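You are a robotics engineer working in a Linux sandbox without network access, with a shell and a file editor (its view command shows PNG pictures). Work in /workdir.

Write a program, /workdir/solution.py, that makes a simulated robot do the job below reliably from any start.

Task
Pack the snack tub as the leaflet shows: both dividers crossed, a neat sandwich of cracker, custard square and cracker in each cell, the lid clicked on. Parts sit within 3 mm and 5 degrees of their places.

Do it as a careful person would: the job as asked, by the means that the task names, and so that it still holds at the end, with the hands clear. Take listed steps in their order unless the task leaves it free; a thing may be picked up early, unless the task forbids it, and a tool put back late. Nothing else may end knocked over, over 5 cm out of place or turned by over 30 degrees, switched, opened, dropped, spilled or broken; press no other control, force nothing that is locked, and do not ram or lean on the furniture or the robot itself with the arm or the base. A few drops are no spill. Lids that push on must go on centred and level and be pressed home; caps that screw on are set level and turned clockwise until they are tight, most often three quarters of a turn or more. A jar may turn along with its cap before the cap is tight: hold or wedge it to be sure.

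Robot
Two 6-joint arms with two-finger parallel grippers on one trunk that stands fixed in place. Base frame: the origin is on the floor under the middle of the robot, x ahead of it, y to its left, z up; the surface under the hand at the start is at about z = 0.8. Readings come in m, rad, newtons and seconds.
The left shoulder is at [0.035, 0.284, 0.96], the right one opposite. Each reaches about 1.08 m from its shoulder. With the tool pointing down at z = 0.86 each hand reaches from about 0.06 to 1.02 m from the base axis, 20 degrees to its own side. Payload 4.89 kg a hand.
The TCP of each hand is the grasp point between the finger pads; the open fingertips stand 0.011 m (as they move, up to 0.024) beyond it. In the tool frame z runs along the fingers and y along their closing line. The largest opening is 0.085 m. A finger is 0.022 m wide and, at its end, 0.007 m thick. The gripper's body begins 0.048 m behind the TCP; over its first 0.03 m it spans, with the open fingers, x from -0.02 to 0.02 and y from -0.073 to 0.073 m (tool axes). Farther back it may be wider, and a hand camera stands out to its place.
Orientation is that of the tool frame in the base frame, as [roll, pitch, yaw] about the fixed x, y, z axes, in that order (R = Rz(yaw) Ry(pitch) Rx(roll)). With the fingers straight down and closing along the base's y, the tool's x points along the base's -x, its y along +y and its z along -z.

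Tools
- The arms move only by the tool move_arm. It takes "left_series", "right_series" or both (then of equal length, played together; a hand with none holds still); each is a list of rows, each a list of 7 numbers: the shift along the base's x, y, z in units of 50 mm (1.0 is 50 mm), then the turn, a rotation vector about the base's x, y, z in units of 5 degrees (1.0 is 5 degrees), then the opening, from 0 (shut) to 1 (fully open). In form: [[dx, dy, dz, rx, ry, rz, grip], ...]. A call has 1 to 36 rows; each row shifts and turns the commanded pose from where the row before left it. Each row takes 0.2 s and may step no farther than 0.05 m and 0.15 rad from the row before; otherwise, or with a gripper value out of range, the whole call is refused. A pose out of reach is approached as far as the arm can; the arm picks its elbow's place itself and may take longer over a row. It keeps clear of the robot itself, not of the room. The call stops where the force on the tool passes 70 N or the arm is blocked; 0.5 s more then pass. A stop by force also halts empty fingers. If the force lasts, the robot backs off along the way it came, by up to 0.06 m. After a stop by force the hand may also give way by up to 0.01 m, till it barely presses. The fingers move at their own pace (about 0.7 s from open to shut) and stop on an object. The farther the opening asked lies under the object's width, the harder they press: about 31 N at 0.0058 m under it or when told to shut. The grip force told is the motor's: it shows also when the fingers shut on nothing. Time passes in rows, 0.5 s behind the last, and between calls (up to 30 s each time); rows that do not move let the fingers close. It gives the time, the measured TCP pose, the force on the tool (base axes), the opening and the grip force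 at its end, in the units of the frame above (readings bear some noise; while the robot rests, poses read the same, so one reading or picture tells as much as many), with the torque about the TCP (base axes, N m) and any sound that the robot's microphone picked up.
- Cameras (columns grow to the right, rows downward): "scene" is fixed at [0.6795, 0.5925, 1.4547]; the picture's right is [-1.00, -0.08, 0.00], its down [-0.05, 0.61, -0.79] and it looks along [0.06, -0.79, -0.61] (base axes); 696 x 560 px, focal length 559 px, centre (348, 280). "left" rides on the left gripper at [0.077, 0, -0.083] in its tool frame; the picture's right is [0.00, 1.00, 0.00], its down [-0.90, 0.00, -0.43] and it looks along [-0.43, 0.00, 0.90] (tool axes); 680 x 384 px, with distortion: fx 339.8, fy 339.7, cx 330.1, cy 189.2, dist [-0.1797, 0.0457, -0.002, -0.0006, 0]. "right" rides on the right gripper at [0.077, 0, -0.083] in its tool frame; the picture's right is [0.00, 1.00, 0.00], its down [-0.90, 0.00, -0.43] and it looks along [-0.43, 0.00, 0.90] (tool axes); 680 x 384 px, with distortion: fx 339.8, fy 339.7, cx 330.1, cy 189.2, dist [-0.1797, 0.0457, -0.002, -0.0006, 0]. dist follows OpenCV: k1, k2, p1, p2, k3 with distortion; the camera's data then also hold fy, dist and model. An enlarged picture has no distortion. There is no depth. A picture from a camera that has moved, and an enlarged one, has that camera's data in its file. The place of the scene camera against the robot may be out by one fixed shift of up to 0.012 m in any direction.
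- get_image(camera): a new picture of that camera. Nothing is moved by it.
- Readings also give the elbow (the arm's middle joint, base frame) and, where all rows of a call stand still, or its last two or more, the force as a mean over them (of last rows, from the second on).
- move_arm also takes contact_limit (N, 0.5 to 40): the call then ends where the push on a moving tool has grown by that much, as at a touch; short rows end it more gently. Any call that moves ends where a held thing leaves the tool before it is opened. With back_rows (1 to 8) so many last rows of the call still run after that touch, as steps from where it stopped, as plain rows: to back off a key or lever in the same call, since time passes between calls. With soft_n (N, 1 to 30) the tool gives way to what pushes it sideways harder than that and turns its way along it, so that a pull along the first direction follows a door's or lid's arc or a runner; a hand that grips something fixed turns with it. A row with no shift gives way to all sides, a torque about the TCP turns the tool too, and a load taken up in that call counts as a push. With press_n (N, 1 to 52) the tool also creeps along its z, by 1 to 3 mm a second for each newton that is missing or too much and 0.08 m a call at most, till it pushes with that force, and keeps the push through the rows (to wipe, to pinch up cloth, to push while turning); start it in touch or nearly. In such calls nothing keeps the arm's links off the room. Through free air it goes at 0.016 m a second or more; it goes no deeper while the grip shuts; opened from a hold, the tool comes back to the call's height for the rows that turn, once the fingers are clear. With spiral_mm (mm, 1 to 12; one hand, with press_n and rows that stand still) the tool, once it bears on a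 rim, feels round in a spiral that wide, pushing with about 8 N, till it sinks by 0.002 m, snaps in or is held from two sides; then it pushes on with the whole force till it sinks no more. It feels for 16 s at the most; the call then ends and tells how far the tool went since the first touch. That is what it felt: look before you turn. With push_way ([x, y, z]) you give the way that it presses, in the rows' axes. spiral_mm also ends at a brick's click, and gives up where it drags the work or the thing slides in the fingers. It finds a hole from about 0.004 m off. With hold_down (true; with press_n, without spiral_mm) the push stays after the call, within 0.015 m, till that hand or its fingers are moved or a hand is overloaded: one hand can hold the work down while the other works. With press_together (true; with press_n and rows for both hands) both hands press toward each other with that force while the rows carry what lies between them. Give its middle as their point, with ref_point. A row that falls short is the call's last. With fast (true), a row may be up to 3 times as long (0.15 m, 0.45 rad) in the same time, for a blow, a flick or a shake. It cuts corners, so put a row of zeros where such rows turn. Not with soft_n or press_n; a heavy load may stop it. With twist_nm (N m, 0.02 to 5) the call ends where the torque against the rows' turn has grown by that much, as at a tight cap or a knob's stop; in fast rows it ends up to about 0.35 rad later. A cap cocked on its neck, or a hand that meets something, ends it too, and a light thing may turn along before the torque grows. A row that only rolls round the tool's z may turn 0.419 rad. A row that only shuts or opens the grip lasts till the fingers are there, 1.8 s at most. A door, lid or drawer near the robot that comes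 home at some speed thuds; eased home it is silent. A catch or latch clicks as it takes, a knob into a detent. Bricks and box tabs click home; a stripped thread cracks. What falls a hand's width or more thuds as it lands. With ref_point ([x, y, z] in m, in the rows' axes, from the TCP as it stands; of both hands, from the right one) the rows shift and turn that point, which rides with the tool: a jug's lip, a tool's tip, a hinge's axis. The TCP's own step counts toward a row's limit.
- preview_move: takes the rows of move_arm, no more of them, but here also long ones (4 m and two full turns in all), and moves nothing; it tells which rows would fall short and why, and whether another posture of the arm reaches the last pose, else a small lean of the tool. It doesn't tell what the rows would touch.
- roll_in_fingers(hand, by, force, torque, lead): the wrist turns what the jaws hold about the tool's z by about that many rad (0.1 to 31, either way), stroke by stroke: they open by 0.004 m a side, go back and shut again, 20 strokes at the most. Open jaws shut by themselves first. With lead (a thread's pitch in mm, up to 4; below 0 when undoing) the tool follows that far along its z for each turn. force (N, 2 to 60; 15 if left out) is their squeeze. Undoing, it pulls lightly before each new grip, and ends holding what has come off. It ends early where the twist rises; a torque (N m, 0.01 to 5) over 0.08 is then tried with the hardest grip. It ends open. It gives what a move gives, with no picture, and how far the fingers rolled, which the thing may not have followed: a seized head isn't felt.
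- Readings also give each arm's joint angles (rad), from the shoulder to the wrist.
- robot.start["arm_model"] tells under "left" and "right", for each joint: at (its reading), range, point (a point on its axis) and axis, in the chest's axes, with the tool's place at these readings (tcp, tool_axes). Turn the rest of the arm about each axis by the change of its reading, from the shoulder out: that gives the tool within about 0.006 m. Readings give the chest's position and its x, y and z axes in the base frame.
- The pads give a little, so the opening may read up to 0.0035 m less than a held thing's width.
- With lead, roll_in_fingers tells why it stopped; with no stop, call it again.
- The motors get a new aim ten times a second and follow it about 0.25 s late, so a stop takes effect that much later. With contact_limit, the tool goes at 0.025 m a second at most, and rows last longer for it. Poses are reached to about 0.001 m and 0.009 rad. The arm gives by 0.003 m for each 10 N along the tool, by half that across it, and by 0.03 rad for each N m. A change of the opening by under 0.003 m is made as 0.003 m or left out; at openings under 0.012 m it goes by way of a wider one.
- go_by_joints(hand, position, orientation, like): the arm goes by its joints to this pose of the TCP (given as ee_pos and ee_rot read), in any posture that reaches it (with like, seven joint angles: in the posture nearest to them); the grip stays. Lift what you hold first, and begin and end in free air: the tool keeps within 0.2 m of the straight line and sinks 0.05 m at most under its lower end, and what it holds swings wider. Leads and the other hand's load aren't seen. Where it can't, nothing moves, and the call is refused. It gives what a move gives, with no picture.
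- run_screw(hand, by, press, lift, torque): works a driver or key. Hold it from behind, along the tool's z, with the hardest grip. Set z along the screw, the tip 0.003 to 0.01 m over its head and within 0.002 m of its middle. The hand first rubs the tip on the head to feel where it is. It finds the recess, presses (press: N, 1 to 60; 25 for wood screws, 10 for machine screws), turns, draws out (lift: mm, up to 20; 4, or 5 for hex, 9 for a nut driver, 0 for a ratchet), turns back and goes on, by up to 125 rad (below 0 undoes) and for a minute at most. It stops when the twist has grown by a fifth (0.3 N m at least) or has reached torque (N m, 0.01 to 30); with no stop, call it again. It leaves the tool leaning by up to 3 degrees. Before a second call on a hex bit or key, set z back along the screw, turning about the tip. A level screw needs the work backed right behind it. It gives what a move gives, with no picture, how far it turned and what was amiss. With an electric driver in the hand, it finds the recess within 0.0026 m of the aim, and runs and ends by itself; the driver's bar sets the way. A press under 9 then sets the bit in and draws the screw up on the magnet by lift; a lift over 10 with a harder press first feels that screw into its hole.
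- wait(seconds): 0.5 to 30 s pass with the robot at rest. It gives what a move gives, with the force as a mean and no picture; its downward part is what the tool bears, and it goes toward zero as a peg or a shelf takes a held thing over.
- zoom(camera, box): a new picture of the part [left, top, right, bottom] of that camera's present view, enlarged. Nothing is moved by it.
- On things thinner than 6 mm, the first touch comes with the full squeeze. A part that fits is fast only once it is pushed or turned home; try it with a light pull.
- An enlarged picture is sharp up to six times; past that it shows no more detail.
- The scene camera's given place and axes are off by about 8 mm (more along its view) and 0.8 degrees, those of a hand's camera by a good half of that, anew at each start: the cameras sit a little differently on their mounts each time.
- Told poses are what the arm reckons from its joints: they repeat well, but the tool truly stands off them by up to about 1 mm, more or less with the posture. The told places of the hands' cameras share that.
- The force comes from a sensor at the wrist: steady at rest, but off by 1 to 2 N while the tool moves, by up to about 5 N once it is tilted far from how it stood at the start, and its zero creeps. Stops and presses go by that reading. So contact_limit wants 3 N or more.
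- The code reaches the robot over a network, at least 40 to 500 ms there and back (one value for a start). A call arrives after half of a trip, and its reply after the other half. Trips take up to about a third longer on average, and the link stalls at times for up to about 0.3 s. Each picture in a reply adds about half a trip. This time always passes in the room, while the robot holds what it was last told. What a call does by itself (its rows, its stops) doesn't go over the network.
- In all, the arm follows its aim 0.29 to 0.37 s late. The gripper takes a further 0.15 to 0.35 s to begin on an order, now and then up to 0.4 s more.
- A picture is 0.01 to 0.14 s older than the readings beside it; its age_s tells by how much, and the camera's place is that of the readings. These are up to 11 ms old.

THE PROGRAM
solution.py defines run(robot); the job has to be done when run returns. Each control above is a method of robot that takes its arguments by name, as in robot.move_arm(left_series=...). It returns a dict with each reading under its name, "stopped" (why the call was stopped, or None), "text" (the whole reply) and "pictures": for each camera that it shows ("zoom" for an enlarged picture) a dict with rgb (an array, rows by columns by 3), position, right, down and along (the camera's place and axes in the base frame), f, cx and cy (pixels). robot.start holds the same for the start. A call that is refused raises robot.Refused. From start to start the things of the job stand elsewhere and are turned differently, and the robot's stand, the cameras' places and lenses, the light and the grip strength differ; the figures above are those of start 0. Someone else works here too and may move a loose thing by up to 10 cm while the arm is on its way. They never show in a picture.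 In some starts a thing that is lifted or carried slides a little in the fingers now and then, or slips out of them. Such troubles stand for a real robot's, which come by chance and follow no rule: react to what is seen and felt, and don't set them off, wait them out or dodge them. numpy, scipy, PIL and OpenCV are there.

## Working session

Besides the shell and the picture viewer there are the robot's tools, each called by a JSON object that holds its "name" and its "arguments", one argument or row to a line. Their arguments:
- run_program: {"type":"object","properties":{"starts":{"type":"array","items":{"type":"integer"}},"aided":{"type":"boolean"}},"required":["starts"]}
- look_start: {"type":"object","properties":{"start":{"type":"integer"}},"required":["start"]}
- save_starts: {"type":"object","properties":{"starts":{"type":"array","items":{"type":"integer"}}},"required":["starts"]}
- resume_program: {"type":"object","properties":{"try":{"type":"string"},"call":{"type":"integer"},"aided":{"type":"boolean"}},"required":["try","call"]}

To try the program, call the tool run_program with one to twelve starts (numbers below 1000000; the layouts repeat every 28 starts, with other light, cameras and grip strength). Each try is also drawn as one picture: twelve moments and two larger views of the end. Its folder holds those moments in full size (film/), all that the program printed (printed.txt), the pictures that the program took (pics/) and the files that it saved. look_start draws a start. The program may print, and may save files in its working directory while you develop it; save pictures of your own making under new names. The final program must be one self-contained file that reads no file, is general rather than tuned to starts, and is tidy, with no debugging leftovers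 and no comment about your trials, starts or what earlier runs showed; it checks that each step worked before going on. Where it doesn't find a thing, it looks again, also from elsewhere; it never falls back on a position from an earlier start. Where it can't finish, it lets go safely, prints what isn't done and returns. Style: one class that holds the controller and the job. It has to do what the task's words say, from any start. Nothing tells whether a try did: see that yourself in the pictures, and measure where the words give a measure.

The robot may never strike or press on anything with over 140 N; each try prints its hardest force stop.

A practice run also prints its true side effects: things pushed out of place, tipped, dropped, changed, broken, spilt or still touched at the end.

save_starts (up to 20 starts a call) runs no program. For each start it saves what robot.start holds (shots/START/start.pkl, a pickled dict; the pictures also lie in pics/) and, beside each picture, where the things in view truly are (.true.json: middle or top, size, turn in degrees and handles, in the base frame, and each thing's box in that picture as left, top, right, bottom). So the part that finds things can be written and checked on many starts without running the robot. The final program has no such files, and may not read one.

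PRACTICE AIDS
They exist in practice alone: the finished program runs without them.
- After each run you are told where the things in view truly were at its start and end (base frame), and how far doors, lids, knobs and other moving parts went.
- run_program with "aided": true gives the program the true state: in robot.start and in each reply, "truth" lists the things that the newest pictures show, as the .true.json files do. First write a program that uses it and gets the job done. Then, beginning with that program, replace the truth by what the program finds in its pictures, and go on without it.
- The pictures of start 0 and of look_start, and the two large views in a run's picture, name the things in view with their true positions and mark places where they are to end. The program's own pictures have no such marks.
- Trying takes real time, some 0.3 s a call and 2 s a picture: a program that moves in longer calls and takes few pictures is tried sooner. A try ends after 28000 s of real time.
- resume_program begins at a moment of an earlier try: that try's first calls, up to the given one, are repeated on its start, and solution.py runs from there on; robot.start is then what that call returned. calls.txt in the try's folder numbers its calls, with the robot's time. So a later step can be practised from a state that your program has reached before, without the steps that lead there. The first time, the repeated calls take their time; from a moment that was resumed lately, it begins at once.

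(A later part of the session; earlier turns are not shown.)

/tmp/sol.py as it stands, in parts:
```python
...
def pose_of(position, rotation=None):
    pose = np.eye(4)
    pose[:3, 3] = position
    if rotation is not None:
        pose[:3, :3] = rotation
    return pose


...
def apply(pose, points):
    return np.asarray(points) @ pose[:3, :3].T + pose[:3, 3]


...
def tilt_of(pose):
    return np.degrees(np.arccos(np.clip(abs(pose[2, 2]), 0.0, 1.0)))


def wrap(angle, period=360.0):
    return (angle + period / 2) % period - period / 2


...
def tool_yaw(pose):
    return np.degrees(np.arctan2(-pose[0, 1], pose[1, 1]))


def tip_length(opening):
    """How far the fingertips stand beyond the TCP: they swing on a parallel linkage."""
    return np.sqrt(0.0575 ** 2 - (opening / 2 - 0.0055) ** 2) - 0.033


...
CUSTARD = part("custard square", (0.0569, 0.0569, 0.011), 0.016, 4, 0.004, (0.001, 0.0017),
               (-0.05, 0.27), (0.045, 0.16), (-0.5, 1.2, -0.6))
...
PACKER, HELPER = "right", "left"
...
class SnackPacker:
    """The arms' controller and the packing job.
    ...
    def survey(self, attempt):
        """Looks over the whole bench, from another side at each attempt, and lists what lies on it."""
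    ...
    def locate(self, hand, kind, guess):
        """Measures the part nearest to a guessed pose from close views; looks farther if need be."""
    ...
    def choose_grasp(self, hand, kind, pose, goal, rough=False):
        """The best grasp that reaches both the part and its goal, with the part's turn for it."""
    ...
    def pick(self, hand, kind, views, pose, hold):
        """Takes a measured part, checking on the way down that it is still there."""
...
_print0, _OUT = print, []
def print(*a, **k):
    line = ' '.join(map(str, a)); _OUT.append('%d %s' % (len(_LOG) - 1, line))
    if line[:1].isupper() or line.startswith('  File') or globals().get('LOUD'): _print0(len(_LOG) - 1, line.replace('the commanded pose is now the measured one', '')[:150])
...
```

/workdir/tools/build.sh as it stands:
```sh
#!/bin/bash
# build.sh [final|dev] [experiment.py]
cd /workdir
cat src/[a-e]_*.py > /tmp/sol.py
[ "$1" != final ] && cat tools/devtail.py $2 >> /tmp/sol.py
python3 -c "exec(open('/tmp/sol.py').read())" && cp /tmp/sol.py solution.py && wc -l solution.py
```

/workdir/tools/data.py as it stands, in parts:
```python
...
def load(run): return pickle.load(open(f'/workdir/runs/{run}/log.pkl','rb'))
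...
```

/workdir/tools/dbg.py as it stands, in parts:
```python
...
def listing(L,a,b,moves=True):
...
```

```bash
cd /workdir/tools; for s in 43 44 49 51; do echo == $s; grep -v " touch \| sags\| pushed" ../runs/038_start$s/out.txt | awk '/ off / {if (($0 ~ /cracker|custard|divider/)) {last=$0; next}} {if (last) print last; last=""; print}' | cut -c1-130; done; python3 t_cal2.py 038
```

```text
== 43
173   caught at 0.022 1.6 0.109 [0. 0. 0.]
181   caught at 0.0213 2.3 -0.231 [ 0.   0.  -0.6]
468 cracker [ 0.0485 -0.036 ] off [-0.1  0.   0.9] 0.7 0.0 tub moved [ 0.2 -0.1]
486    slid? custard square [-0.   0.  -6.9] 0.84
583 custard square [-0.0485 -0.036 ] off [-0.2 -0.5  1.3] -0.0 0.0 tub moved [ 0. -0.]
600 Looking again: the arm was stopped: stopped in row 2 (right hand): the held thing left the tool; the commanded pose is now the
603    slid? custard square [-0.   0.  -6.8] 0.78
649    slid? custard square [  0.   -0.  -20.1] 0.67
651    slid? custard square [-7.8 -0.  -0. ] 0.33
653    slid? custard square [-8.7 -0.   0. ] 0.39
655    slid? custard square [-10.  -0.   0.] 0.58
657    slid? custard square [-8.8 -0.   0. ] 0.51
659    slid? custard square [-7.2 -0.   0. ] 0.38
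661    slid? custard square [-6.5 -0.   0. ] 0.39
663    slid? custard square [-6.3  0.   0. ] 0.61
664 Looking again: the custard square doesn't come into line with the tub.
700   fallen? custard square None
710   fallen? custard square None
720   fallen? custard square (array([ 0.8436, -0.0671,  0.815 ]), 0, np.float64(0.31))
730   fallen? custard square None
730 Looking again: no custard square is where one was seen.
774    slid? custard square [ -0.    0.  -21.3] 0.67
776    slid? custard square [-9.  0.  0.] 0.34
778    slid? custard square [-10.7  -0.    0. ] 0.51
780    slid? custard square [-8.9  0.  -0. ] 0.6
782    slid? custard square [-6.9 -0.  -0. ] 0.59
784    slid? custard square [-6.3 -0.   0. ] 0.48
786    slid? custard square [-5.1 -0.  -0. ] 0.6
789 Looking again: the custard square doesn't come into line with the tub.
825   fallen? custard square None
835   fallen? custard square None
845   fallen? custard square (array([ 0.8436, -0.0657,  0.8134]), 0, np.float64(0.27))
855   fallen? custard square None
855 Looking again: no custard square is where one was seen.
1068 cracker [ 0.0485 -0.036 ] off [ 0.2 -0.1 -0.3] 0.5 0.0 tub moved [ 0.1 -0.1]
1130    pressed 21.84 snap
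1132    weight 2.9099999999999997
1140 Lid off [-1.6  0.6  1.9] 0.0
1141 The tub is packed and its lid is on.
== 44
188 long divider [0. 0.] off [-0.  -0.1  0.9] 0.2 0.1 tub moved [-0.3 -0.2]
274   caught at 0.0226 2.7 -0.036 [0. 0. 0.]
522 custard square [0.0485 0.036 ] off [ 0.2 -0.7  0.6] 0.9 4.4 tub moved [-0.  0.]
522 Looking again: the custard square doesn't sit right.
548 custard square [0.0485 0.036 ] off [ 0.2 -0.7  0.8] 0.9 4.9 tub moved [0. 0.]
558   fallen? custard square (array([ 0.8967, -0.2547,  0.8141]), 0, np.float64(0.78))
595 custard square [0.0485 0.036 ] off [ 0.6  0.1 -0.2] 0.8 4.6 tub moved [0.2 0. ]
595 Looking again: the custard square doesn't sit right.
621 custard square [0.0485 0.036 ] off [0.3 0.  0.3] 0.8 5.7 tub moved [0.1 0.2]
631   fallen? custard square (array([ 0.897 , -0.2538,  0.8145]), 0, np.float64(0.78))
645    slid? custard square [-0.1 -0.  -0. ] 0.79
668 custard square [0.0485 0.036 ] off [ 0.3 -0.3  0.2] 0.7 4.2 tub moved [-0.1 -0. ]
668 Looking again: the custard square doesn't sit right.
919 cracker [ 0.0485 -0.036 ] off [ 0.1 -0.1 -0.9] -0.2 0.0 tub moved [ 0.3 -0.1]
961    pressed 23.93 snap
963    weight 3.1799999999999997
971 Lid off [-0.   1.1  0.9] 0.0
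972 The tub is packed and its lid is on.
== 49
158   caught at 0.0225 1.3 0.11 [0. 0. 0.]
165   caught at 0.0225 2.7 0.112 [ 0.   0.  -0.5]
172   caught at 0.0225 1.5 -0.149 [ 0.   0.  -0.2]
213 long divider [0. 0.] off [ 0.   0.4 -0.8] 0.2 0.1 tub moved [0.1 0.2]
277   caught at 0.0431 1.3 -0.14 [0. 0. 0.]
703 cracker [0.0485 0.036 ] off [ 2.7 -0.1 -0.2] 0.2 0.0 tub moved [-0.   0.1]
703 Looking again: the cracker doesn't sit right.
801 cracker [-0.0485 -0.036 ] off [-0.7 -0.1 -0.1] 0.0 0.0 tub moved [-0.  0.]
815 Looking again: the arm was stopped: stopped in row 15 (right hand): the held thing left the tool; the commanded pose is now th
851   fallen? cracker (array([ 0.667 , -0.055 ,  0.8058]), 11, np.float64(0.29))
889 cracker [ 0.0485 -0.036 ] off [-1.9  0.1 -1. ] 0.0 0.0 tub moved [ 0.  -0.1]
930    pressed 21.029999999999998 snap
932    weight 3.31
940 Lid off [-0.   1.   1.7] 0.0
941 The tub is packed and its lid is on.
== 51
154   caught at 0.0215 1.3 -0.111 [0. 0. 0.]
161   caught at 0.0215 1.8 0.121 [0.  0.8 0. ]
168   caught at 0.0215 1.5 0.094 [ 0.   0.8 -0.6]
175   caught at 0.0215 2.1 0.141 [0.  0.8 1.6]
182   caught at 0.0215 1.8 0.134 [ 0.   0.8 -0.2]
189   caught at 0.0215 2.4 0.103 [ 0.   0.8 -2. ]
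196   caught at 0.0215 1.6 0.094 [ 0.   0.8 -0.3]
236 long divider [0. 0.] off [-0.   0.6  3.2] 0.1 0.2 tub moved [0.4 0.4]
236 Looking again: the long divider doesn't sit right.
262 long divider [0. 0.] off [0.  0.6 2.8] 0.1 0.0 tub moved [-0.1 -0.2]
278 Looking again: no long divider is where one was seen.
304 long divider [0. 0.] off [-0.   0.7  1.3] 0.1 0.3 tub moved [-0.2  0.2]
396   caught at 0.0158 2.6 -0.047 [0. 0. 0.]
404   caught at 0.0148 4.4 0.047 [0. 1. 1.]
888 cracker [ 0.0485 -0.036 ] off [-0.1 -0.6 -1. ] 0.0 0.0 tub moved [-0.1 -0.1]
929    pressed 21.46 snap
931    weight 3.5
939 Lid off [-0.5  0.9  0.7] 0.0
940 The tub is packed and its lid is on.
038_start51 left yaw  0.04 scale% -0.05 rms 1.0 | right yaw -0.03 scale%  0.18 rms 0.9 |
038_start49 left yaw  0.18 scale% -0.07 rms 0.9 | right yaw  0.03 scale%  0.15 rms 0.6 |
038_start48 left yaw  0.03 scale% -0.14 rms 0.9 | right yaw -0.10 scale%  0.03 rms 1.9 |
038_start46 left yaw  0.01 scale% -0.30 rms 1.1 | right yaw  0.06 scale%  0.06 rms 0.8 |
038_start45 left yaw  0.04 scale% -0.15 rms 1.1 | right yaw  0.08 scale%  0.19 rms 1.3 |
038_start44 left yaw  0.03 scale% -0.30 rms 0.6 | right yaw  0.12 scale%  0.24 rms 1.3 |
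038_start43 left yaw  0.06 scale%  0.07 rms 1.2 | right yaw  0.07 scale%  0.09 rms 1.8 |
038_start39 left yaw  0.01 scale% -0.36 rms 1.4 | right yaw  0.09 scale%  0.13 rms 0.9 |
```

```bash
cd /workdir/tools; python3 dbg.py 038_start43 list 588 668 | grep -v "scan\|survey\|fit_loose\|detect" | cut -c1-175 | head -90
```

```text
588 pick/travel/move 14 [ 0.8688 -0.4698  0.855 ] F [-1.4, -0.9, 0.3] w 65.9 0.0N 
589 IMG pick/_look
      pick custard square sup 1.00 str 0.75 seen 1.00 g0.0 [ 0.8682 -0.4689  0.8044] -9.63 err [-0.8  1.1 -0.6] y0 t0/0
590 fetch/pick/move 6 [ 0.8687 -0.4686  0.8321] F [-1.2, -0.5, -0.2] w 65.9 0.1N 
591 IMG pick/_look
      pick custard square sup 1.00 str 0.67 seen 1.00 g-0.1 [ 0.8683 -0.4691  0.8048] -9.67 err [-0.7  0.9 -0.2] y0 t0/0
592 fetch/pick/move 2 [ 0.8686 -0.4687  0.8322] F [-2.0, -0.8, -0.1] w 65.9 0.1N 
593 pack/fetch/pick 5 [ 0.8687 -0.4686  0.8208] F [-1.5, -0.6, 0.1] w 65.9 0.2N 
594 pick/grip/set_opening 1 [ 0.8688 -0.4687  0.8209] F [-1.5, -0.6, 0.5] w 58.9 0.1N 
595 pick/grip/set_opening 1 [ 0.8686 -0.4687  0.8205] F [-1.4, -0.6, 0.1] w 59.3 0.1N 
596 pick/grip/set_opening 1 [ 0.8687 -0.4688  0.8211] F [-1.5, -0.6, 0.0] w 58.5 0.0N 
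597 pick/grip/set_opening 1 [ 0.8687 -0.4689  0.8203] F [-1.3, -0.9, 0.2] w 58.5 0.1N 
598 pick/grip/set_opening 1 [ 0.8686 -0.4689  0.8205] F [-1.7, -0.8, 0.2] w 59.3 0.1N 
599 pick/grip/set_opening 1 [ 0.8686 -0.4689  0.821 ] F [-1.8, -1.0, 0.5] w 53.4 22.3N 
600 fetch/pick/move 4 [ 0.8682 -0.4687  0.8287] F [-1.9, -0.9, -0.1] w 56.2 3.7N stopped in row 2 (right hand): the held thing left the tool; the comma
601 empty_hands/lift_clear/move 19 [ 0.868  -0.4689  0.8992] F [-1.1, -0.9, -0.6] w 55.8 2.7N 
602 carry/travel/move 4 [ 0.8677 -0.4691  0.8291] F [-1.1, -0.5, 0.0] w 55.8 2.7N 
603 IMG set_down/_look
      measure_load custard square sup 0.50 str 0.42 seen 0.54 g-0.1 [ 0.8686 -0.4694  0.813 ] -9.85 err [0.6 0.6 7. ] y0 t0/1
      measure_load custard square sup 0.59 str 0.44 seen 0.61 g-0.0 [ 0.8595 -0.4679  0.813 ] -9.85 err [-8.5  2.1  7. ] y0 t0/1
      measure_load custard square sup 0.88 str 0.78 seen 0.61 g-0.2 [ 0.8669 -0.4692  0.8062] -9.85 err [-1.1  0.8  0.2] y0 t0/1
604 pack/empty_hands/set_down 2 [ 0.8689 -0.4688  0.8282] F [-1.4, -0.5, 0.9] w 55.8 2.9N 
605 release/let_go/set_opening 1 [ 0.8689 -0.4688  0.8282] F [-1.6, -0.2, 0.3] w 60.5 0.1N 
606 set_down/release/move 4 [ 0.8689 -0.4689  0.8398] F [-1.7, -0.2, -0.2] w 60.5 0.1N 
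607 set_down/release/move 5 [ 0.869  -0.4687  0.8841] F [-1.9, -1.4, 0.2] w 60.5 0.1N 
608 empty_hands/let_go/set_opening 1 [0.4599 0.4987 1.081 ] F [-0.5, -0.8, -0.1] w 85.0 0.1N 
609 empty_hands/lift_clear/move 2 [0.4599 0.4987 1.0811] F [-0.4, -0.9, -0.2] w 85.0 0.0N 
610 park/travel/move 18 [ 0.4608 -0.4995  1.0785] F [-1.4, -0.7, 0.1] w 60.5 0.0N 
615 park/travel/move 16 [0.4597 0.4993 1.08  ] F [0.3, -0.7, -0.3] w 85.0 0.0N 
      <genexpr> tub sup 1.00 str 0.69 seen 0.99 g-0.1 [ 0.886  -0.1367  0.823 ] -85.69 err [-1.   0.3  0. ] y0 t0/0
      <genexpr> tub sup 0.56 str 0.37 seen 0.86 g-0.0 [ 0.8591 -0.1137  0.823 ] 4.32 err [-27.9  23.3   0. ] y-90 t0/0
      <genexpr> tub sup 1.00 str 0.69 seen 0.99 g-0.1 [ 0.886  -0.1367  0.823 ] 94.31 err [-1.   0.3 -0. ] y0 t0/0
      <genexpr> tub sup 0.23 str 0.17 seen 1.00 g-0.0 [ 0.8893 -0.1114  0.823 ] -175.76 err [ 2.3 25.6 -0. ] y-90 t0/0
      <genexpr> tub sup 0.39 str 0.24 seen 1.00 g-0.0 [0.6937 0.1106 0.823 ] 90.59 err [-193.3  247.6   -0. ] y-3 t0/0
      <genexpr> tub sup 0.43 str 0.26 seen 0.95 g0.0 [0.7193 0.0859 0.823 ] -179.55 err [-167.7  222.9    0. ] y86 t0/0
624 look_round/travel/move 15 [ 0.8817 -0.1291  0.9584] F [-1.5, -1.3, -0.7] w 85.0 0.0N 
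625 IMG look_round/_look
626 look_round/travel/move 25 [ 0.8845 -0.147   0.9589] F [-1.6, -0.2, 0.5] w 85.0 0.1N 
627 IMG look_round/_look
      <genexpr> tub sup 1.00 str 0.81 seen 0.93 g-0.1 [ 0.8856 -0.1367  0.823 ] -85.67 err [-1.4  0.3  0. ] y0 t0/0
      <genexpr> tub sup 0.50 str 0.43 seen 0.89 g-0.0 [ 0.9088 -0.1099  0.823 ] 4.29 err [21.8 27.1  0. ] y-90 t0/0
      <genexpr> tub sup 0.99 str 0.82 seen 0.93 g0.0 [ 0.8856 -0.1367  0.823 ] 94.36 err [-1.4  0.3  0. ] y0 t0/0
      <genexpr> tub sup 0.47 str 0.39 seen 0.89 g-0.0 [ 0.9086 -0.1098  0.823 ] -175.61 err [21.6 27.2 -0. ] y-90 t0/0
628 look_round/travel/move 2 [ 0.885  -0.1471  0.9592] F [-1.4, -0.8, 0.6] w 85.0 0.1N 
629 IMG look_round/_look
630 look_round/travel/move 25 [ 0.8813 -0.1288  0.9576] F [-1.9, -1.2, -0.4] w 85.0 0.0N 
631 IMG look_round/_look
      <genexpr> tub sup 1.00 str 0.81 seen 0.93 g-0.0 [ 0.8857 -0.1366  0.823 ] -85.68 err [-1.3  0.4  0. ] y0 t0/0
      <genexpr> tub sup 0.50 str 0.42 seen 0.90 g-0.0 [ 0.9089 -0.1098  0.823 ] 4.26 err [21.9 27.2  0. ] y-90 t0/0
      <genexpr> tub sup 0.99 str 0.82 seen 0.93 g0.0 [ 0.8854 -0.1366  0.823 ] 94.33 err [-1.6  0.4  0. ] y0 t0/0
      <genexpr> tub sup 0.47 str 0.39 seen 0.90 g-0.0 [ 0.9085 -0.1097  0.823 ] -175.62 err [21.5 27.3 -0. ] y-90 t0/0
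632 look_round/travel/move 12 [ 0.8747 -0.4512  0.8913] F [-1.5, -1.3, -0.2] w 85.0 0.0N 
633 IMG look_round/_look
634 look_round/travel/move 25 [ 0.8733 -0.4862  0.8896] F [-1.9, -0.1, 0.1] w 85.0 0.0N 
635 IMG look_round/_look
      locate custard square sup 1.00 str 0.85 seen 1.00 g0.1 [ 0.8684 -0.4687  0.8044] 80.12 err [-0.6  1.3 -0.6] y0 t0/0
636 pick/travel/move 27 [ 0.8683 -0.4687  0.856 ] F [-1.3, -0.8, 0.2] w 65.1 0.1N 
637 IMG pick/_look
      pick custard square sup 1.00 str 0.71 seen 1.00 g0.1 [ 0.8687 -0.4681  0.8044] 80.13 err [-0.3  1.9 -0.6] y0 t0/0
638 fetch/pick/move 6 [ 0.8695 -0.4688  0.8326] F [-1.8, -0.8, 0.3] w 65.1 0.1N 
639 IMG pick/_look
      pick custard square sup 1.00 str 0.65 seen 1.00 g-0.1 [ 0.8686 -0.4689  0.8053] 80.06 err [-0.4  1.1  0.3] y0 t0/0
640 fetch/pick/move 2 [ 0.8695 -0.4688  0.8327] F [-1.5, -1.0, 0.1] w 65.1 0.1N 
641 pack/fetch/pick 5 [ 0.8695 -0.4686  0.8209] F [-1.4, -1.1, 0.6] w 65.1 0.0N 
642 pick/grip/set_opening 1 [ 0.8696 -0.4687  0.8209] F [-1.6, -1.2, 0.6] w 58.5 0.1N 
643 pick/grip/set_opening 1 [ 0.8696 -0.4687  0.8211] F [-1.3, -1.3, 0.8] w 56.2 1.6N 
644 fetch/pick/move 4 [ 0.8696 -0.4687  0.8347] F [-1.8, -1.0, -0.6] w 56.2 1.8N 
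645 IMG pick/_look
      measure_load custard square sup 0.97 str 0.96 seen 0.54 g-0.2 [ 0.869  -0.4694  0.8191] 80.10 err [-1.   0.6  0.1] y0 t0/0
      measure_load custard square sup 0.97 str 0.96 seen 0.54 g-0.2 [ 0.869  -0.4694  0.8191] 80.10 err [-1.   0.6  0.1] y0 t0/0
      measure_load custard square sup 0.97 str 0.96 seen 0.54 g0.0 [ 0.8691 -0.4686  0.818 ] 80.10 err [-0.9  1.4 -1. ] y0 t0/0
646 carry/travel/move 14 [ 0.7886 -0.4757  0.8348] F [-1.5, -0.6, -0.2] w 55.4 0.0N 
647 carry/travel/move 16 [ 0.7669 -0.1942  0.8804] F [-0.7, -1.1, -0.1] w 55.4 0.1N 
648 carry/travel/move 7 [ 0.8546 -0.1874  0.8718] F [-1.5, -1.0, 0.7] w 55.4 0.0N 
649 IMG line_up/_look
      measure_load custard square sup 0.34 str 0.11 seen 0.57 g0.0 [ 0.8518 -0.1875  0.8563] 4.57 err [-75.2  -4.5  41.3] y1 t0/0
      measure_load custard square sup 0.53 str 0.36 seen 0.64 g0.4 [ 0.845  -0.188   0.8563] 4.57 err [-82.   -5.   41.3] y1 t0/0
      measure_load custard square sup 0.74 str 0.67 seen 0.68 g0.3 [ 0.8531 -0.1873  0.8361] 4.57 err [-73.9  -4.3  21.1] y1 t0/0
      track_tub tub sup 1.00 str 0.82 seen 0.53 g0.1 [ 0.8858 -0.1366  0.823 ] -85.60 err [-1.2  0.4 -0. ] y0 t0/0
      track_tub tub sup 0.99 str 0.81 seen 0.80 g0.0 [ 0.8856 -0.1366  0.823 ] -85.63 err [-1.4  0.4  0. ] y0 t0/0
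650 lay_food/line_up/move 5 [ 0.8538 -0.1872  0.8922] F [-1.6, -0.7, -0.2] w 55.4 0.1N 
651 IMG line_up/_look
      measure_load custard square sup 0.26 str 0.12 seen 0.68 g-0.0 [ 0.8518 -0.1873  0.8566] 4.55 err [-75.2  -4.3  41.6] y1 t0/0
      measure_load custard square sup 0.48 str 0.33 seen 0.75 g-0.0 [ 0.845  -0.1879  0.8566] 4.55 err [-82.   -4.9  41.6] y1 t0/0
      measure_load custard square sup 0.20 str 0.08 seen 0.71 g-0.0 [ 0.8527 -0.1872  0.8509] 4.55 err [-74.3  -4.2  35.9] y1 t0/0
      track_tub tub sup 1.00 str 0.81 seen 0.54 g0.1 [ 0.8858 -0.1365  0.823 ] -85.58 err [-1.2  0.5  0. ] y0 t0/0
      track_tub tub sup 0.99 str 0.81 seen 0.80 g0.0 [ 0.8856 -0.1366  0.823 ] -85.63 err [-1.4  0.4  0. ] y0 t0/0
652 lay_food/line_up/move 3 [ 0.8631 -0.1873  0.8923] F [-1.9, -0.8, 0.0] w 55.4 0.1N 
653 IMG line_up/_look
      measure_load custard square sup 0.26 str 0.10 seen 0.75 g0.2 [ 0.8557 -0.188   0.8566] 4.54 err [-71.3  -5.   41.6] y1 t0/0
```

```bash
cd /workdir/tools; python3 dbg.py 038_start43 show 486 603 647 649 651 663
```

```text
(no output)
```

View /workdir/view/a.png

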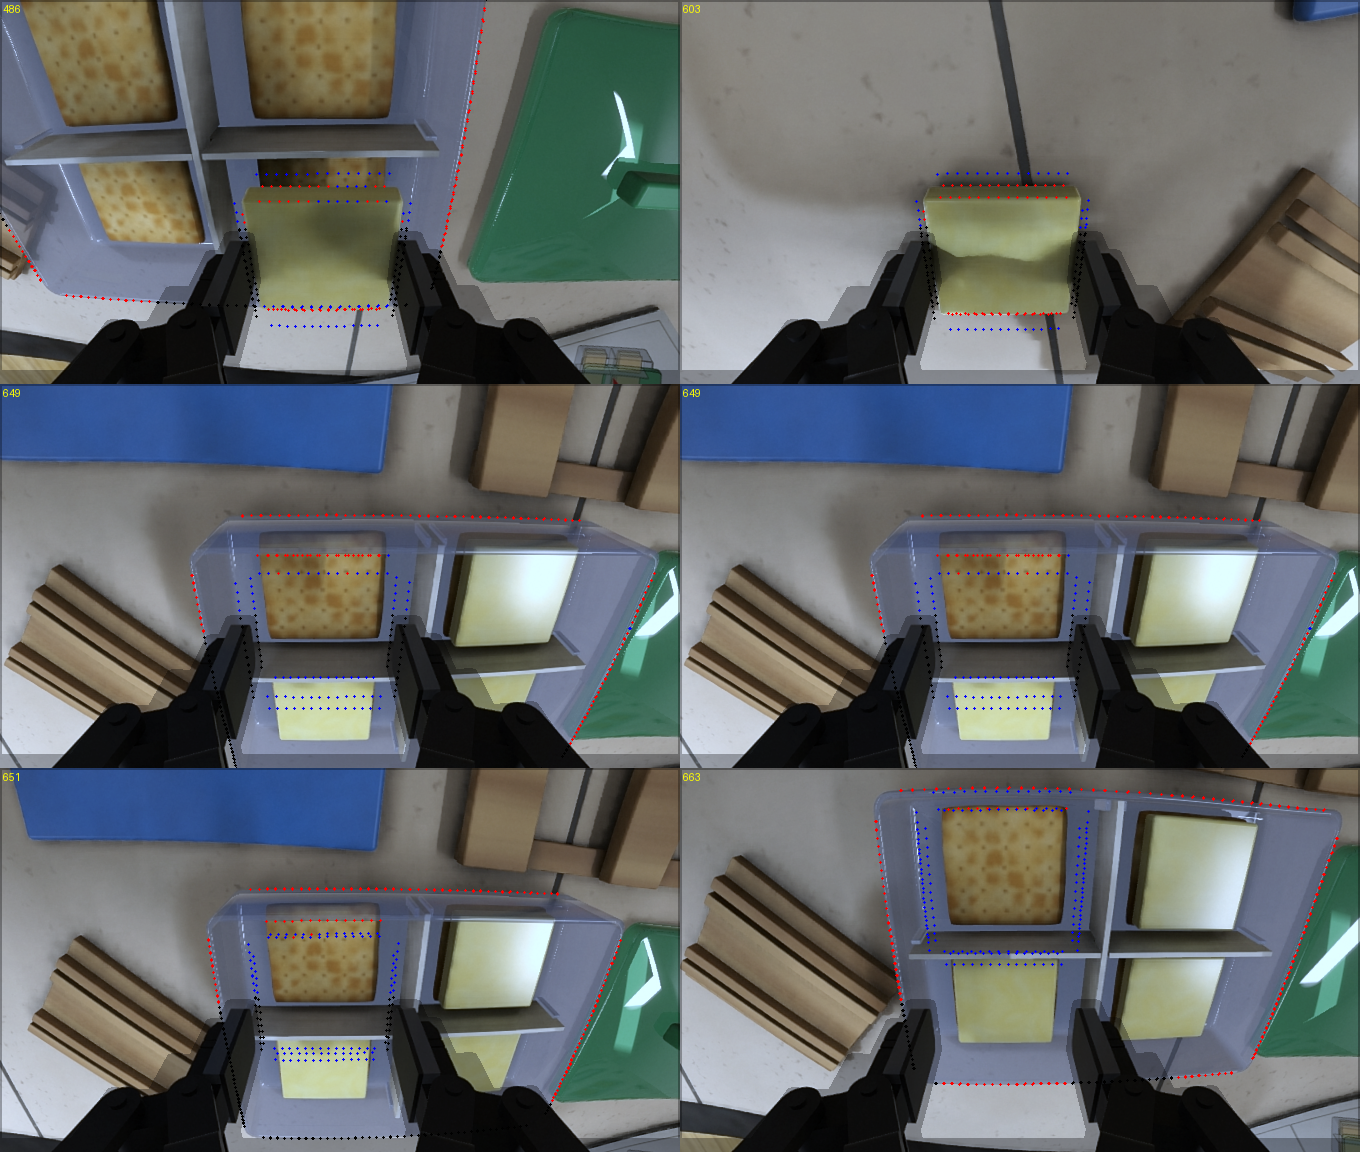

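```bash
cd /workdir/tools; cat > t_grip.py <<'EOF'
from dbg import *
import glob,os
for run in sorted(os.path.basename(p) for a in sys.argv[1:] for p in glob.glob('../runs/'+a+'*')):
    L=load(run); i=0
    while i<len(L):
        e=L[i]
        if e['call']=='move_arm' and 'grip' in e['stack']:
            h='right' if 'right_series' in e['args'] else 'left'; j=i; s=''
            while 'grip' in L[j].get('stack',[]):
                r=L[j]['reply']; s+=' %.1f>%.1f/%.1f(%.1f)'%(L[j]['args'][h+'_series'][0][6]*85,r[h+'_gripper_width']*1e3,r[h+'_gripper_force'],r['time_s']-L[j-1]['reply']['time_s']); j+=1
            if j-i>1:
                F=[]
                while j<len(L) and not any(k in L[j].get('stack',[]) for k in ('let_go',)): F.append(L[j]['reply'].get(h+'_gripper_force',9)); j+=1
                print(run[4:],i,s,'| then %.1f..%.1f'%(min(F),max(F)))
            i=j
        else: i+=1
EOF
python3 t_grip.py 038 | cut -c1-200
```

```text
start39 481  58.6>58.4/0.0(1.3) 55.4>56.0/2.2(1.7) | then 1.3..9.0
start39 519  58.6>58.8/0.0(1.5) 55.4>55.3/4.8(1.8) | then 3.6..9.0
start39 555  58.6>58.8/0.1(1.5) 55.4>55.3/4.3(1.8) | then 3.5..9.0
start39 593  58.6>58.8/0.1(1.5) 55.4>55.3/5.2(1.7) | then 4.2..9.0
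start43 479  58.6>58.5/0.1(1.1) 55.4>56.2/1.6(1.5) | then 1.4..9.0
start43 518  58.6>58.9/0.2(1.4) 55.4>59.3/0.0(1.5) 58.1>58.9/0.3(1.5) 54.9>55.4/1.6(1.5) | then 0.9..9.0
start43 558  58.6>59.3/0.0(1.3) 55.4>56.2/2.2(1.5) | then 1.5..9.0
start43 594  58.6>58.9/0.1(1.3) 55.4>59.3/0.1(1.6) 58.1>58.5/0.0(1.5) 54.9>58.5/0.1(1.5) 57.6>59.3/0.1(1.6) 54.4>53.4/22.3(1.1) | then 2.7..9.0
start43 642  58.6>58.5/0.1(1.1) 55.4>56.2/1.6(1.5) | then 0.0..9.0
start43 767  58.6>58.5/0.0(1.3) 55.4>56.2/2.5(1.5) | then 0.0..9.0
start43 892  58.6>59.3/0.1(1.3) 55.4>56.2/1.9(1.6) | then 1.4..9.0
start44 452  58.6>58.4/0.0(1.3) 55.4>56.0/1.5(1.6) | then 1.3..9.0
start44 490  58.6>58.8/0.1(1.1) 55.4>58.0/1.2(1.8) 55.4>55.6/0.8(0.9) 58.1>58.4/0.0(1.6) 54.9>55.6/0.7(1.6) 57.6>58.4/0.1(1.6) 54.4>54.8/1.1(1.6) 57.1>58.0/0.1(1.6) 53.9>54.8/2.0(1.6) | then 1.1..9.0
start44 565  58.6>58.4/0.0(1.6) 55.4>55.6/0.5(1.5) 58.1>58.4/0.2(1.7) 54.9>55.6/0.3(1.5) 57.6>58.4/0.1(1.7) 54.4>54.8/0.8(1.6) 57.1>58.0/0.1(1.5) 53.9>54.8/2.2(1.7) | then 1.4..9.0
start44 638  58.6>58.4/0.2(1.6) 55.4>55.6/0.4(1.6) 58.1>58.4/0.0(1.6) 54.9>55.6/0.2(1.6) 57.6>58.4/0.1(1.7) 54.4>55.2/1.9(1.5) | then 0.7..9.0
start44 705  58.6>58.8/0.0(1.3) 55.4>55.2/4.2(1.7) | then 3.4..9.0
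start44 744  58.6>59.2/0.1(1.3) 55.4>55.2/4.4(1.6) | then 3.5..9.0
start45 543  58.6>58.4/0.1(1.7) 55.4>56.0/1.9(1.9) | then 1.0..9.0
start45 579  58.6>58.8/0.1(1.5) 55.4>57.7/0.0(1.9) 58.1>58.8/0.0(1.9) 54.9>55.3/1.7(1.9) | then 0.6..9.0
start45 620  58.6>59.2/0.1(2.1) 55.4>56.0/2.5(1.9) | then 1.5..9.0
start45 658  58.6>58.4/0.1(1.7) 55.4>56.0/1.4(1.9) 58.1>58.8/0.1(1.9) 54.9>56.0/2.8(1.9) | then 1.8..9.0
start48 504  58.6>58.8/0.0(1.4) 55.4>58.8/0.0(2.2) 58.1>59.2/0.0(2.0) 54.9>63.9/1.6(2.3) 54.9>56.1/2.3(1.2) | then 1.9..9.0
start48 544  58.6>58.5/0.0(1.5) 55.4>56.1/1.8(2.0) | then 0.7..9.0
start48 582  58.6>58.8/0.1(1.7) 55.4>57.5/0.2(1.9) 58.1>58.8/0.1(2.1) 54.9>56.1/2.7(1.9) | then 2.0..9.0
start48 622  58.6>58.5/0.0(1.7) 55.4>56.1/1.4(1.9) 58.1>59.2/0.0(1.9) 54.9>56.1/1.9(2.0) | then 1.4..9.0
start49 484  58.6>58.4/0.1(1.2) 55.4>56.1/2.0(1.6) | then 1.6..9.0
start49 522  58.6>58.8/0.1(1.2) 55.4>55.2/4.8(1.6) | then 3.9..9.0
start49 562  58.6>58.8/0.0(1.4) 55.4>55.2/4.2(1.6) | then 3.8..9.0
start49 605  58.6>59.2/0.0(1.5) 55.4>55.2/4.9(1.6) | then 3.8..9.0
start51 587  58.6>58.8/0.0(1.4) 55.4>58.0/0.2(1.7) 58.1>58.0/0.0(1.0) 54.9>56.0/1.7(1.7) | then 1.5..9.0
start51 628  58.6>58.8/0.0(1.2) 55.4>58.4/0.2(1.7) 58.1>59.2/0.0(1.7) 54.9>56.0/2.2(1.6) | then 1.2..9.0
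start51 670  58.6>58.8/0.1(1.5) 55.4>57.6/0.2(1.8) 55.4>55.6/1.8(1.6) | then 1.9..9.0
start51 708  58.6>58.4/0.0(1.5) 55.4>56.0/2.5(1.6) | then 1.1..9.0
```

```bash
cd /workdir/tools; cat > t_x.py <<'EOF'
from dbg import *
for run,ids in (('038_start43',[595,599,600]),('038_start48',[505,506,507,508]),('038_start44',[491])):
    L=load(run)
    for i in ids:
        r=L[i]['reply']; t=r['text'].splitlines()
        print(run,i,[l for l in t if not any(k in l for k in ('left_','joint','elbow','chest','picture','truth','ee_rot'))][:12])
EOF
python3 t_x.py | cut -c1-700
```

```text
038_start43 595 ['time_s: 1056.6', 'right_ee_pos: [0.8686, -0.4687, 0.8205]', 'right_wrist_force: [-1.4, -0.6, 0.1]', 'right_mean force: [-1.4, -0.84, 1.15]', 'right_torque: [0.08, -0.22, 0.0]', 'right_gripper_width: 0.0593', 'right_gripper_force: 0.1']
038_start43 599 ['time_s: 1062.3', 'right_ee_pos: [0.8686, -0.4689, 0.821]', 'right_wrist_force: [-1.8, -1.0, 0.5]', 'right_mean force: [-1.73, -0.88, 0.71]', 'right_torque: [0.11, -0.29, -0.03]', 'right_gripper_width: 0.0534', 'right_gripper_force: 22.3']
038_start43 600 ['time_s: 1063.1', 'right_ee_pos: [0.8682, -0.4687, 0.8287]', 'right_wrist_force: [-1.9, -0.9, -0.1]', 'right_torque: [0.13, -0.3, -0.02]', 'right_gripper_width: 0.0562', 'right_gripper_force: 3.7', 'stopped in row 2 (right hand): the held thing left the tool; the commanded pose is now the measured one']
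038_start48 505 ['time_s: 1074.0', 'right_ee_pos: [0.7684, -0.2145, 0.8298]', 'right_wrist_force: [-1.4, -0.4, -0.1]', 'right_mean force: [-1.45, -0.28, 0.93]', 'right_torque: [0.05, -0.2, 0.01]', 'right_gripper_width: 0.0588', 'right_gripper_force: 0.0']
038_start48 506 ['time_s: 1076.0', 'right_ee_pos: [0.7695, -0.2141, 0.83]', 'right_wrist_force: [-1.4, -0.3, 0.2]', 'right_mean force: [-1.32, -0.33, 0.02]', 'right_torque: [0.04, -0.17, 0.0]', 'right_gripper_width: 0.0592', 'right_gripper_force: 0.0']
038_start48 507 ['time_s: 1078.3', 'right_ee_pos: [0.7694, -0.2142, 0.8304]', 'right_wrist_force: [-1.1, -0.4, 0.1]', 'right_mean force: [-1.38, -0.38, 0.37]', 'right_torque: [0.05, -0.14, 0.0]', 'right_gripper_width: 0.0639', 'right_gripper_force: 1.6', 'stopped in row 1 (right hand): the held thing left the tool; the commanded pose is now the measured one']
038_start48 508 ['time_s: 1079.5', 'right_ee_pos: [0.7694, -0.2141, 0.8305]', 'right_wrist_force: [-1.3, -0.3, 0.0]', 'right_mean force: [-1.4, -0.36, -0.02]', 'right_torque: [0.04, -0.14, 0.0]', 'right_gripper_width: 0.0561', 'right_gripper_force: 2.3']
038_start44 491 ['time_s: 881.1', 'right_ee_pos: [0.621, -0.2723, 0.8265]', 'right_wrist_force: [0.4, 0.4, 0.4]', 'right_mean force: [0.49, 0.56, 1.21]', 'right_torque: [-0.03, 0.07, -0.01]', 'right_gripper_width: 0.058', 'right_gripper_force: 1.2', 'stopped in row 1 (right hand): the held thing left the tool; the commanded pose is now the measured one']
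```

```bash
cd /workdir/tools; cat > t_x.py <<'EOF'
from dbg import *
L=load('038_start43'); last=None
for i in range(585,900):
    for t in L[i]['reply'].get('truth') or []:
        if t['name']=='custard square' and t['centre'][1]<-0.3:
            s=(t['centre'],t['yaw'],t['tilt'])
            if s!=last: print(i,L[i]['stack'][-3:-1],s)
            last=s
listing(L,764,775); listing(L,890,899)
EOF
python3 t_x.py | grep -v "^    " | cut -c1-170
```

```text
585 ['look_round', '_look'] ([0.869, -0.47, 0.805], 80.0, 0)
595 ['pick', 'grip'] ([0.869, -0.469, 0.805], 80.0, 0)
596 ['pick', 'grip'] ([0.869, -0.47, 0.805], 80.0, 0)
597 ['pick', 'grip'] ([0.869, -0.469, 0.805], 80.0, 0)
598 ['pick', 'grip'] ([0.869, -0.47, 0.805], 80.0, 0)
599 ['pick', 'grip'] ([0.869, -0.47, 0.806], 80.0, 0)
601 ['empty_hands', 'lift_clear'] ([0.869, -0.47, 0.877], 80.0, 0)
602 ['carry', 'travel'] ([0.868, -0.47, 0.806], 80.0, 1)
604 ['pack', 'empty_hands'] ([0.869, -0.47, 0.806], 80.0, 0)
605 ['release', 'let_go'] ([0.869, -0.47, 0.805], 80.0, 0)
643 ['pick', 'grip'] ([0.87, -0.47, 0.805], 80.0, 0)
644 ['fetch', 'pick'] ([0.87, -0.47, 0.819], 80.0, 0)
646 ['carry', 'travel'] ([0.853, -0.471, 0.805], 66.0, 0)
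769 ['fetch', 'pick'] ([0.853, -0.471, 0.819], 66.0, 0)
771 ['carry', 'travel'] ([0.824, -0.473, 0.805], 79.0, 0)
894 ['fetch', 'pick'] ([0.824, -0.473, 0.82], 79.0, 0)
895 ['pick', '_look'] ([0.824, -0.473, 0.819], 79.0, 0)
896 ['carry', 'travel'] ([0.789, -0.476, 0.82], 94.0, 0)
764 IMG pick/_look
765 fetch/pick/move 2 [ 0.8526 -0.4703  0.8328] F [-1.4, -0.1, 0.5] w 65.1 0.1N 
766 pack/fetch/pick 5 [ 0.8526 -0.4703  0.8207] F [-1.3, -0.6, 0.3] w 65.1 0.1N 
767 pick/grip/set_opening 1 [ 0.8526 -0.4703  0.8207] F [-1.3, -0.8, 0.5] w 58.5 0.0N 
768 pick/grip/set_opening 1 [ 0.8526 -0.4703  0.821 ] F [-1.4, -0.4, 1.4] w 56.2 2.5N 
769 fetch/pick/move 4 [ 0.8525 -0.4703  0.8345] F [-1.0, -0.7, -0.7] w 56.2 2.1N 
770 IMG pick/_look
771 carry/travel/move 7 [ 0.7884 -0.4747  0.8346] F [-0.8, -0.8, 0.6] w 55.4 0.0N 
772 carry/travel/move 16 [ 0.7669 -0.1942  0.8792] F [-1.3, -1.1, 0.3] w 55.4 0.1N 
773 carry/travel/move 7 [ 0.8544 -0.1882  0.8716] F [-1.4, -0.9, 0.7] w 55.4 0.0N 
774 IMG line_up/_look
890 fetch/pick/move 2 [ 0.8237 -0.4719  0.8329] F [-1.2, -0.4, 0.3] w 65.1 0.1N 
891 pack/fetch/pick 5 [ 0.8239 -0.4719  0.821 ] F [-0.9, -0.8, 0.5] w 65.1 0.0N 
892 pick/grip/set_opening 1 [ 0.8239 -0.4719  0.821 ] F [-0.8, -0.8, 0.5] w 59.3 0.1N 
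893 pick/grip/set_opening 1 [ 0.8239 -0.4719  0.8212] F [-0.9, -1.2, 1.0] w 56.2 1.9N 
894 fetch/pick/move 4 [ 0.824  -0.4719  0.8353] F [-1.5, -0.3, -0.3] w 56.2 1.5N 
895 IMG pick/_look
896 carry/travel/move 6 [ 0.7889 -0.4748  0.8353] F [-1.0, -0.4, -0.1] w 56.2 2.0N 
897 carry/travel/move 16 [ 0.7679 -0.1941  0.8789] F [-1.8, -0.7, 0.4] w 56.2 2.1N 
898 carry/travel/move 7 [ 0.8544 -0.1878  0.8722] F [-2.0, -0.6, 0.5] w 56.2 1.5N 
```

```bash
cd /workdir/tools; cat > t_grip2.py <<'EOF'
from dbg import *
import glob,os
def one(run):
    L=load(run); i=0; out=[]
    while i<len(L):
        e=L[i]
        if e['call']=='move_arm' and 'grip' in e['stack']:
            h='right' if 'right_series' in e['args'] else 'left'; j=i
            while 'grip' in L[j].get('stack',[]): j+=1
            if j-i>1:
                r=L[j-1]['reply']; T=pose_of(r[h+'_ee_pos'],Rotation.from_euler('xyz',r[h+'_ee_rot']).as_matrix())
                C=[t for t in r.get('truth') or [] if t['name']=='custard square']
                if C:
                    t=min(C,key=lambda t:np.linalg.norm(np.array(t['centre'])-T[:3,3])); tip=apply(T,[0,0,tip_length(0.056)])
                    F=[]; k=j
                    while k<len(L) and not any(x in L[k].get('stack',[]) for x in ('let_go',)):
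                        if L[k]['call']=='move_arm': F.append(L[k]['reply'][h+'_gripper_force'])
                        k+=1
                    out.append('%s n%d ask %.1f w %.1f F %.1f med %.1f min %.1f lean %.0f z %.3f tip %.1f dyaw %.0f tilt %d'%(run,j-i,L[j-1]['args'][h+'_series'][0][6]*85,r[h+'_gripper_width']*1e3,r[h+'_gripper_force'],np.median(F),min(F),tilt_of(T),t['centre'][2],(tip[2]-t['centre'][2])*1e3,wrap(tool_yaw(T)-t['yaw'],90),t['tilt']))
            i=j
        else: i+=1
    return out
for run in sorted(os.path.basename(p) for a in sys.argv[1:] for p in glob.glob('../runs/'+a+'*')): print(*one(run),sep='\n')
EOF
python3 t_grip2.py 038 026 | cut -c1-200
```

```text
038_start39 n2 ask 55.4 w 56.0 F 2.2 med 2.1 min 1.3 lean 0 z 0.813 tip -4.1 dyaw 0 tilt 0
038_start39 n2 ask 55.4 w 55.3 F 4.8 med 4.4 min 3.6 lean 0 z 0.813 tip -4.2 dyaw 0 tilt 0
038_start39 n2 ask 55.4 w 55.3 F 4.3 med 4.2 min 3.5 lean 0 z 0.813 tip -3.9 dyaw 0 tilt 0
038_start39 n2 ask 55.4 w 55.3 F 5.2 med 4.7 min 4.2 lean 0 z 0.805 tip -4.7 dyaw -0 tilt 0
038_start43 n2 ask 55.4 w 56.2 F 1.6 med 1.7 min 1.4 lean 5 z 0.813 tip -3.4 dyaw 0 tilt 0
038_start43 n4 ask 54.9 w 55.4 F 1.6 med 1.5 min 0.9 lean 0 z 0.813 tip -3.8 dyaw 0 tilt 0
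038_start43 n2 ask 55.4 w 56.2 F 2.2 med 1.7 min 1.5 lean 0 z 0.805 tip -3.8 dyaw -0 tilt 0
038_start43 n6 ask 54.4 w 53.4 F 22.3 med 2.8 min 2.7 lean 1 z 0.806 tip -4.9 dyaw 0 tilt 0
038_start43 n2 ask 55.4 w 56.2 F 1.6 med 0.1 min 0.0 lean 0 z 0.805 tip -3.8 dyaw 0 tilt 0
038_start43 n2 ask 55.4 w 56.2 F 2.5 med 0.1 min 0.0 lean 0 z 0.805 tip -3.9 dyaw 0 tilt 0
038_start43 n2 ask 55.4 w 56.2 F 1.9 med 1.8 min 1.4 lean 0 z 0.805 tip -3.7 dyaw -0 tilt 0
038_start44 n2 ask 55.4 w 56.0 F 1.5 med 1.9 min 1.3 lean 0 z 0.813 tip -3.9 dyaw 0 tilt 0
038_start44 n9 ask 53.9 w 54.8 F 2.0 med 2.0 min 1.1 lean 13 z 0.811 tip -3.6 dyaw -0 tilt 13
038_start44 n8 ask 53.9 w 54.8 F 2.2 med 1.6 min 1.4 lean 0 z 0.815 tip -3.8 dyaw 0 tilt 0
038_start44 n6 ask 54.4 w 55.2 F 1.9 med 0.9 min 0.7 lean 0 z 0.815 tip -4.7 dyaw 1 tilt 0
038_start44 n2 ask 55.4 w 55.2 F 4.2 med 4.0 min 3.4 lean 11 z 0.811 tip -2.9 dyaw -0 tilt 10
038_start44 n2 ask 55.4 w 55.2 F 4.4 med 4.0 min 3.5 lean 0 z 0.805 tip -3.6 dyaw -0 tilt 0
038_start45 n2 ask 55.4 w 56.0 F 1.9 med 1.9 min 1.0 lean 0 z 0.813 tip -3.4 dyaw -0 tilt 0
038_start45 n4 ask 54.9 w 55.3 F 1.7 med 1.5 min 0.6 lean 13 z 0.813 tip -3.6 dyaw -0 tilt 13
038_start45 n2 ask 55.4 w 56.0 F 2.5 med 2.0 min 1.5 lean 14 z 0.813 tip -3.9 dyaw 0 tilt 14
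038_start45 n4 ask 54.9 w 56.0 F 2.8 med 2.3 min 1.8 lean 0 z 0.806 tip -4.9 dyaw -1 tilt 0

038_start48 n5 ask 54.9 w 56.1 F 2.3 med 2.3 min 1.9 lean 5 z 0.813 tip -2.3 dyaw -0 tilt 0
038_start48 n2 ask 55.4 w 56.1 F 1.8 med 1.6 min 0.7 lean 0 z 0.813 tip -3.6 dyaw 0 tilt 0
038_start48 n4 ask 54.9 w 56.1 F 2.7 med 2.5 min 2.0 lean 0 z 0.813 tip -3.4 dyaw -0 tilt 0
038_start48 n4 ask 54.9 w 56.1 F 1.9 med 2.0 min 1.4 lean 7 z 0.810 tip -4.4 dyaw -1 tilt 7
038_start49 n2 ask 55.4 w 56.1 F 2.0 med 2.0 min 1.6 lean 0 z 0.813 tip -3.3 dyaw -0 tilt 0
038_start49 n2 ask 55.4 w 55.2 F 4.8 med 4.6 min 3.9 lean 1 z 0.813 tip -1.9 dyaw 1 tilt 0
038_start49 n2 ask 55.4 w 55.2 F 4.2 med 4.2 min 3.8 lean 0 z 0.813 tip -2.4 dyaw 0 tilt 0
038_start49 n2 ask 55.4 w 55.2 F 4.9 med 4.5 min 3.8 lean 0 z 0.805 tip -2.7 dyaw -0 tilt 0
038_start51 n4 ask 54.9 w 56.0 F 1.7 med 1.8 min 1.5 lean 0 z 0.813 tip -4.3 dyaw -1 tilt 0
038_start51 n4 ask 54.9 w 56.0 F 2.2 med 1.9 min 1.2 lean 0 z 0.813 tip -4.4 dyaw 1 tilt 0
038_start51 n3 ask 55.4 w 55.6 F 1.8 med 2.3 min 1.9 lean 10 z 0.812 tip -4.1 dyaw -0 tilt 9
038_start51 n2 ask 55.4 w 56.0 F 2.5 med 1.8 min 1.1 lean 12 z 0.813 tip -4.3 dyaw -0 tilt 12
```

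```bash
cd /workdir/tools; cat > x_grip.py <<'EOF'
def experiment(robot):
    P=SnackPacker(robot); P.survey(0); h=PACKER; arm=P.hands[h]
    guess=min(P.known[CUSTARD.name],key=lambda p:p[0,3]+tilt_of(p)); pose,views=P.locate(h,CUSTARD,guess)
    def cmd(w,rows=1,wiggle=False):
        t=P.reply['time_s']; R=[[0,0,0,0,0,0,w/85] for _ in range(rows)]
        if wiggle: R[0][0]=0.002
        P.reply=robot.move_arm(right_series=R); r=P.reply
        return '%.1f/%.1f%s'%(r['right_gripper_width']*1e3,r['right_gripper_force'],'!' if r['stopped'] else '')
    def grip(hand,kind,hold):
        for name,pre,w,rows,wig in (('one',58.6,55.4,1,False),('wig',58.6,55.4,4,True),('far',60,55.4,1,False),('farwig',60,55.4,4,True),('many',59,55.4,10,False)):
            for k in range(5):
                cmd(65.4-k*0.2); a=cmd(pre)
                _print0(name,a,cmd(w,rows,wig),*[cmd(w) for _ in range(3)])
        raise RuntimeError('done')
    P.grip=grip
    P.pick(h,CUSTARD,views,*P.choose_grasp(h,CUSTARD,pose,pose))
EOF
./build.sh dev /workdir/tools/x_grip.py
```

```text
1754 solution.py
```

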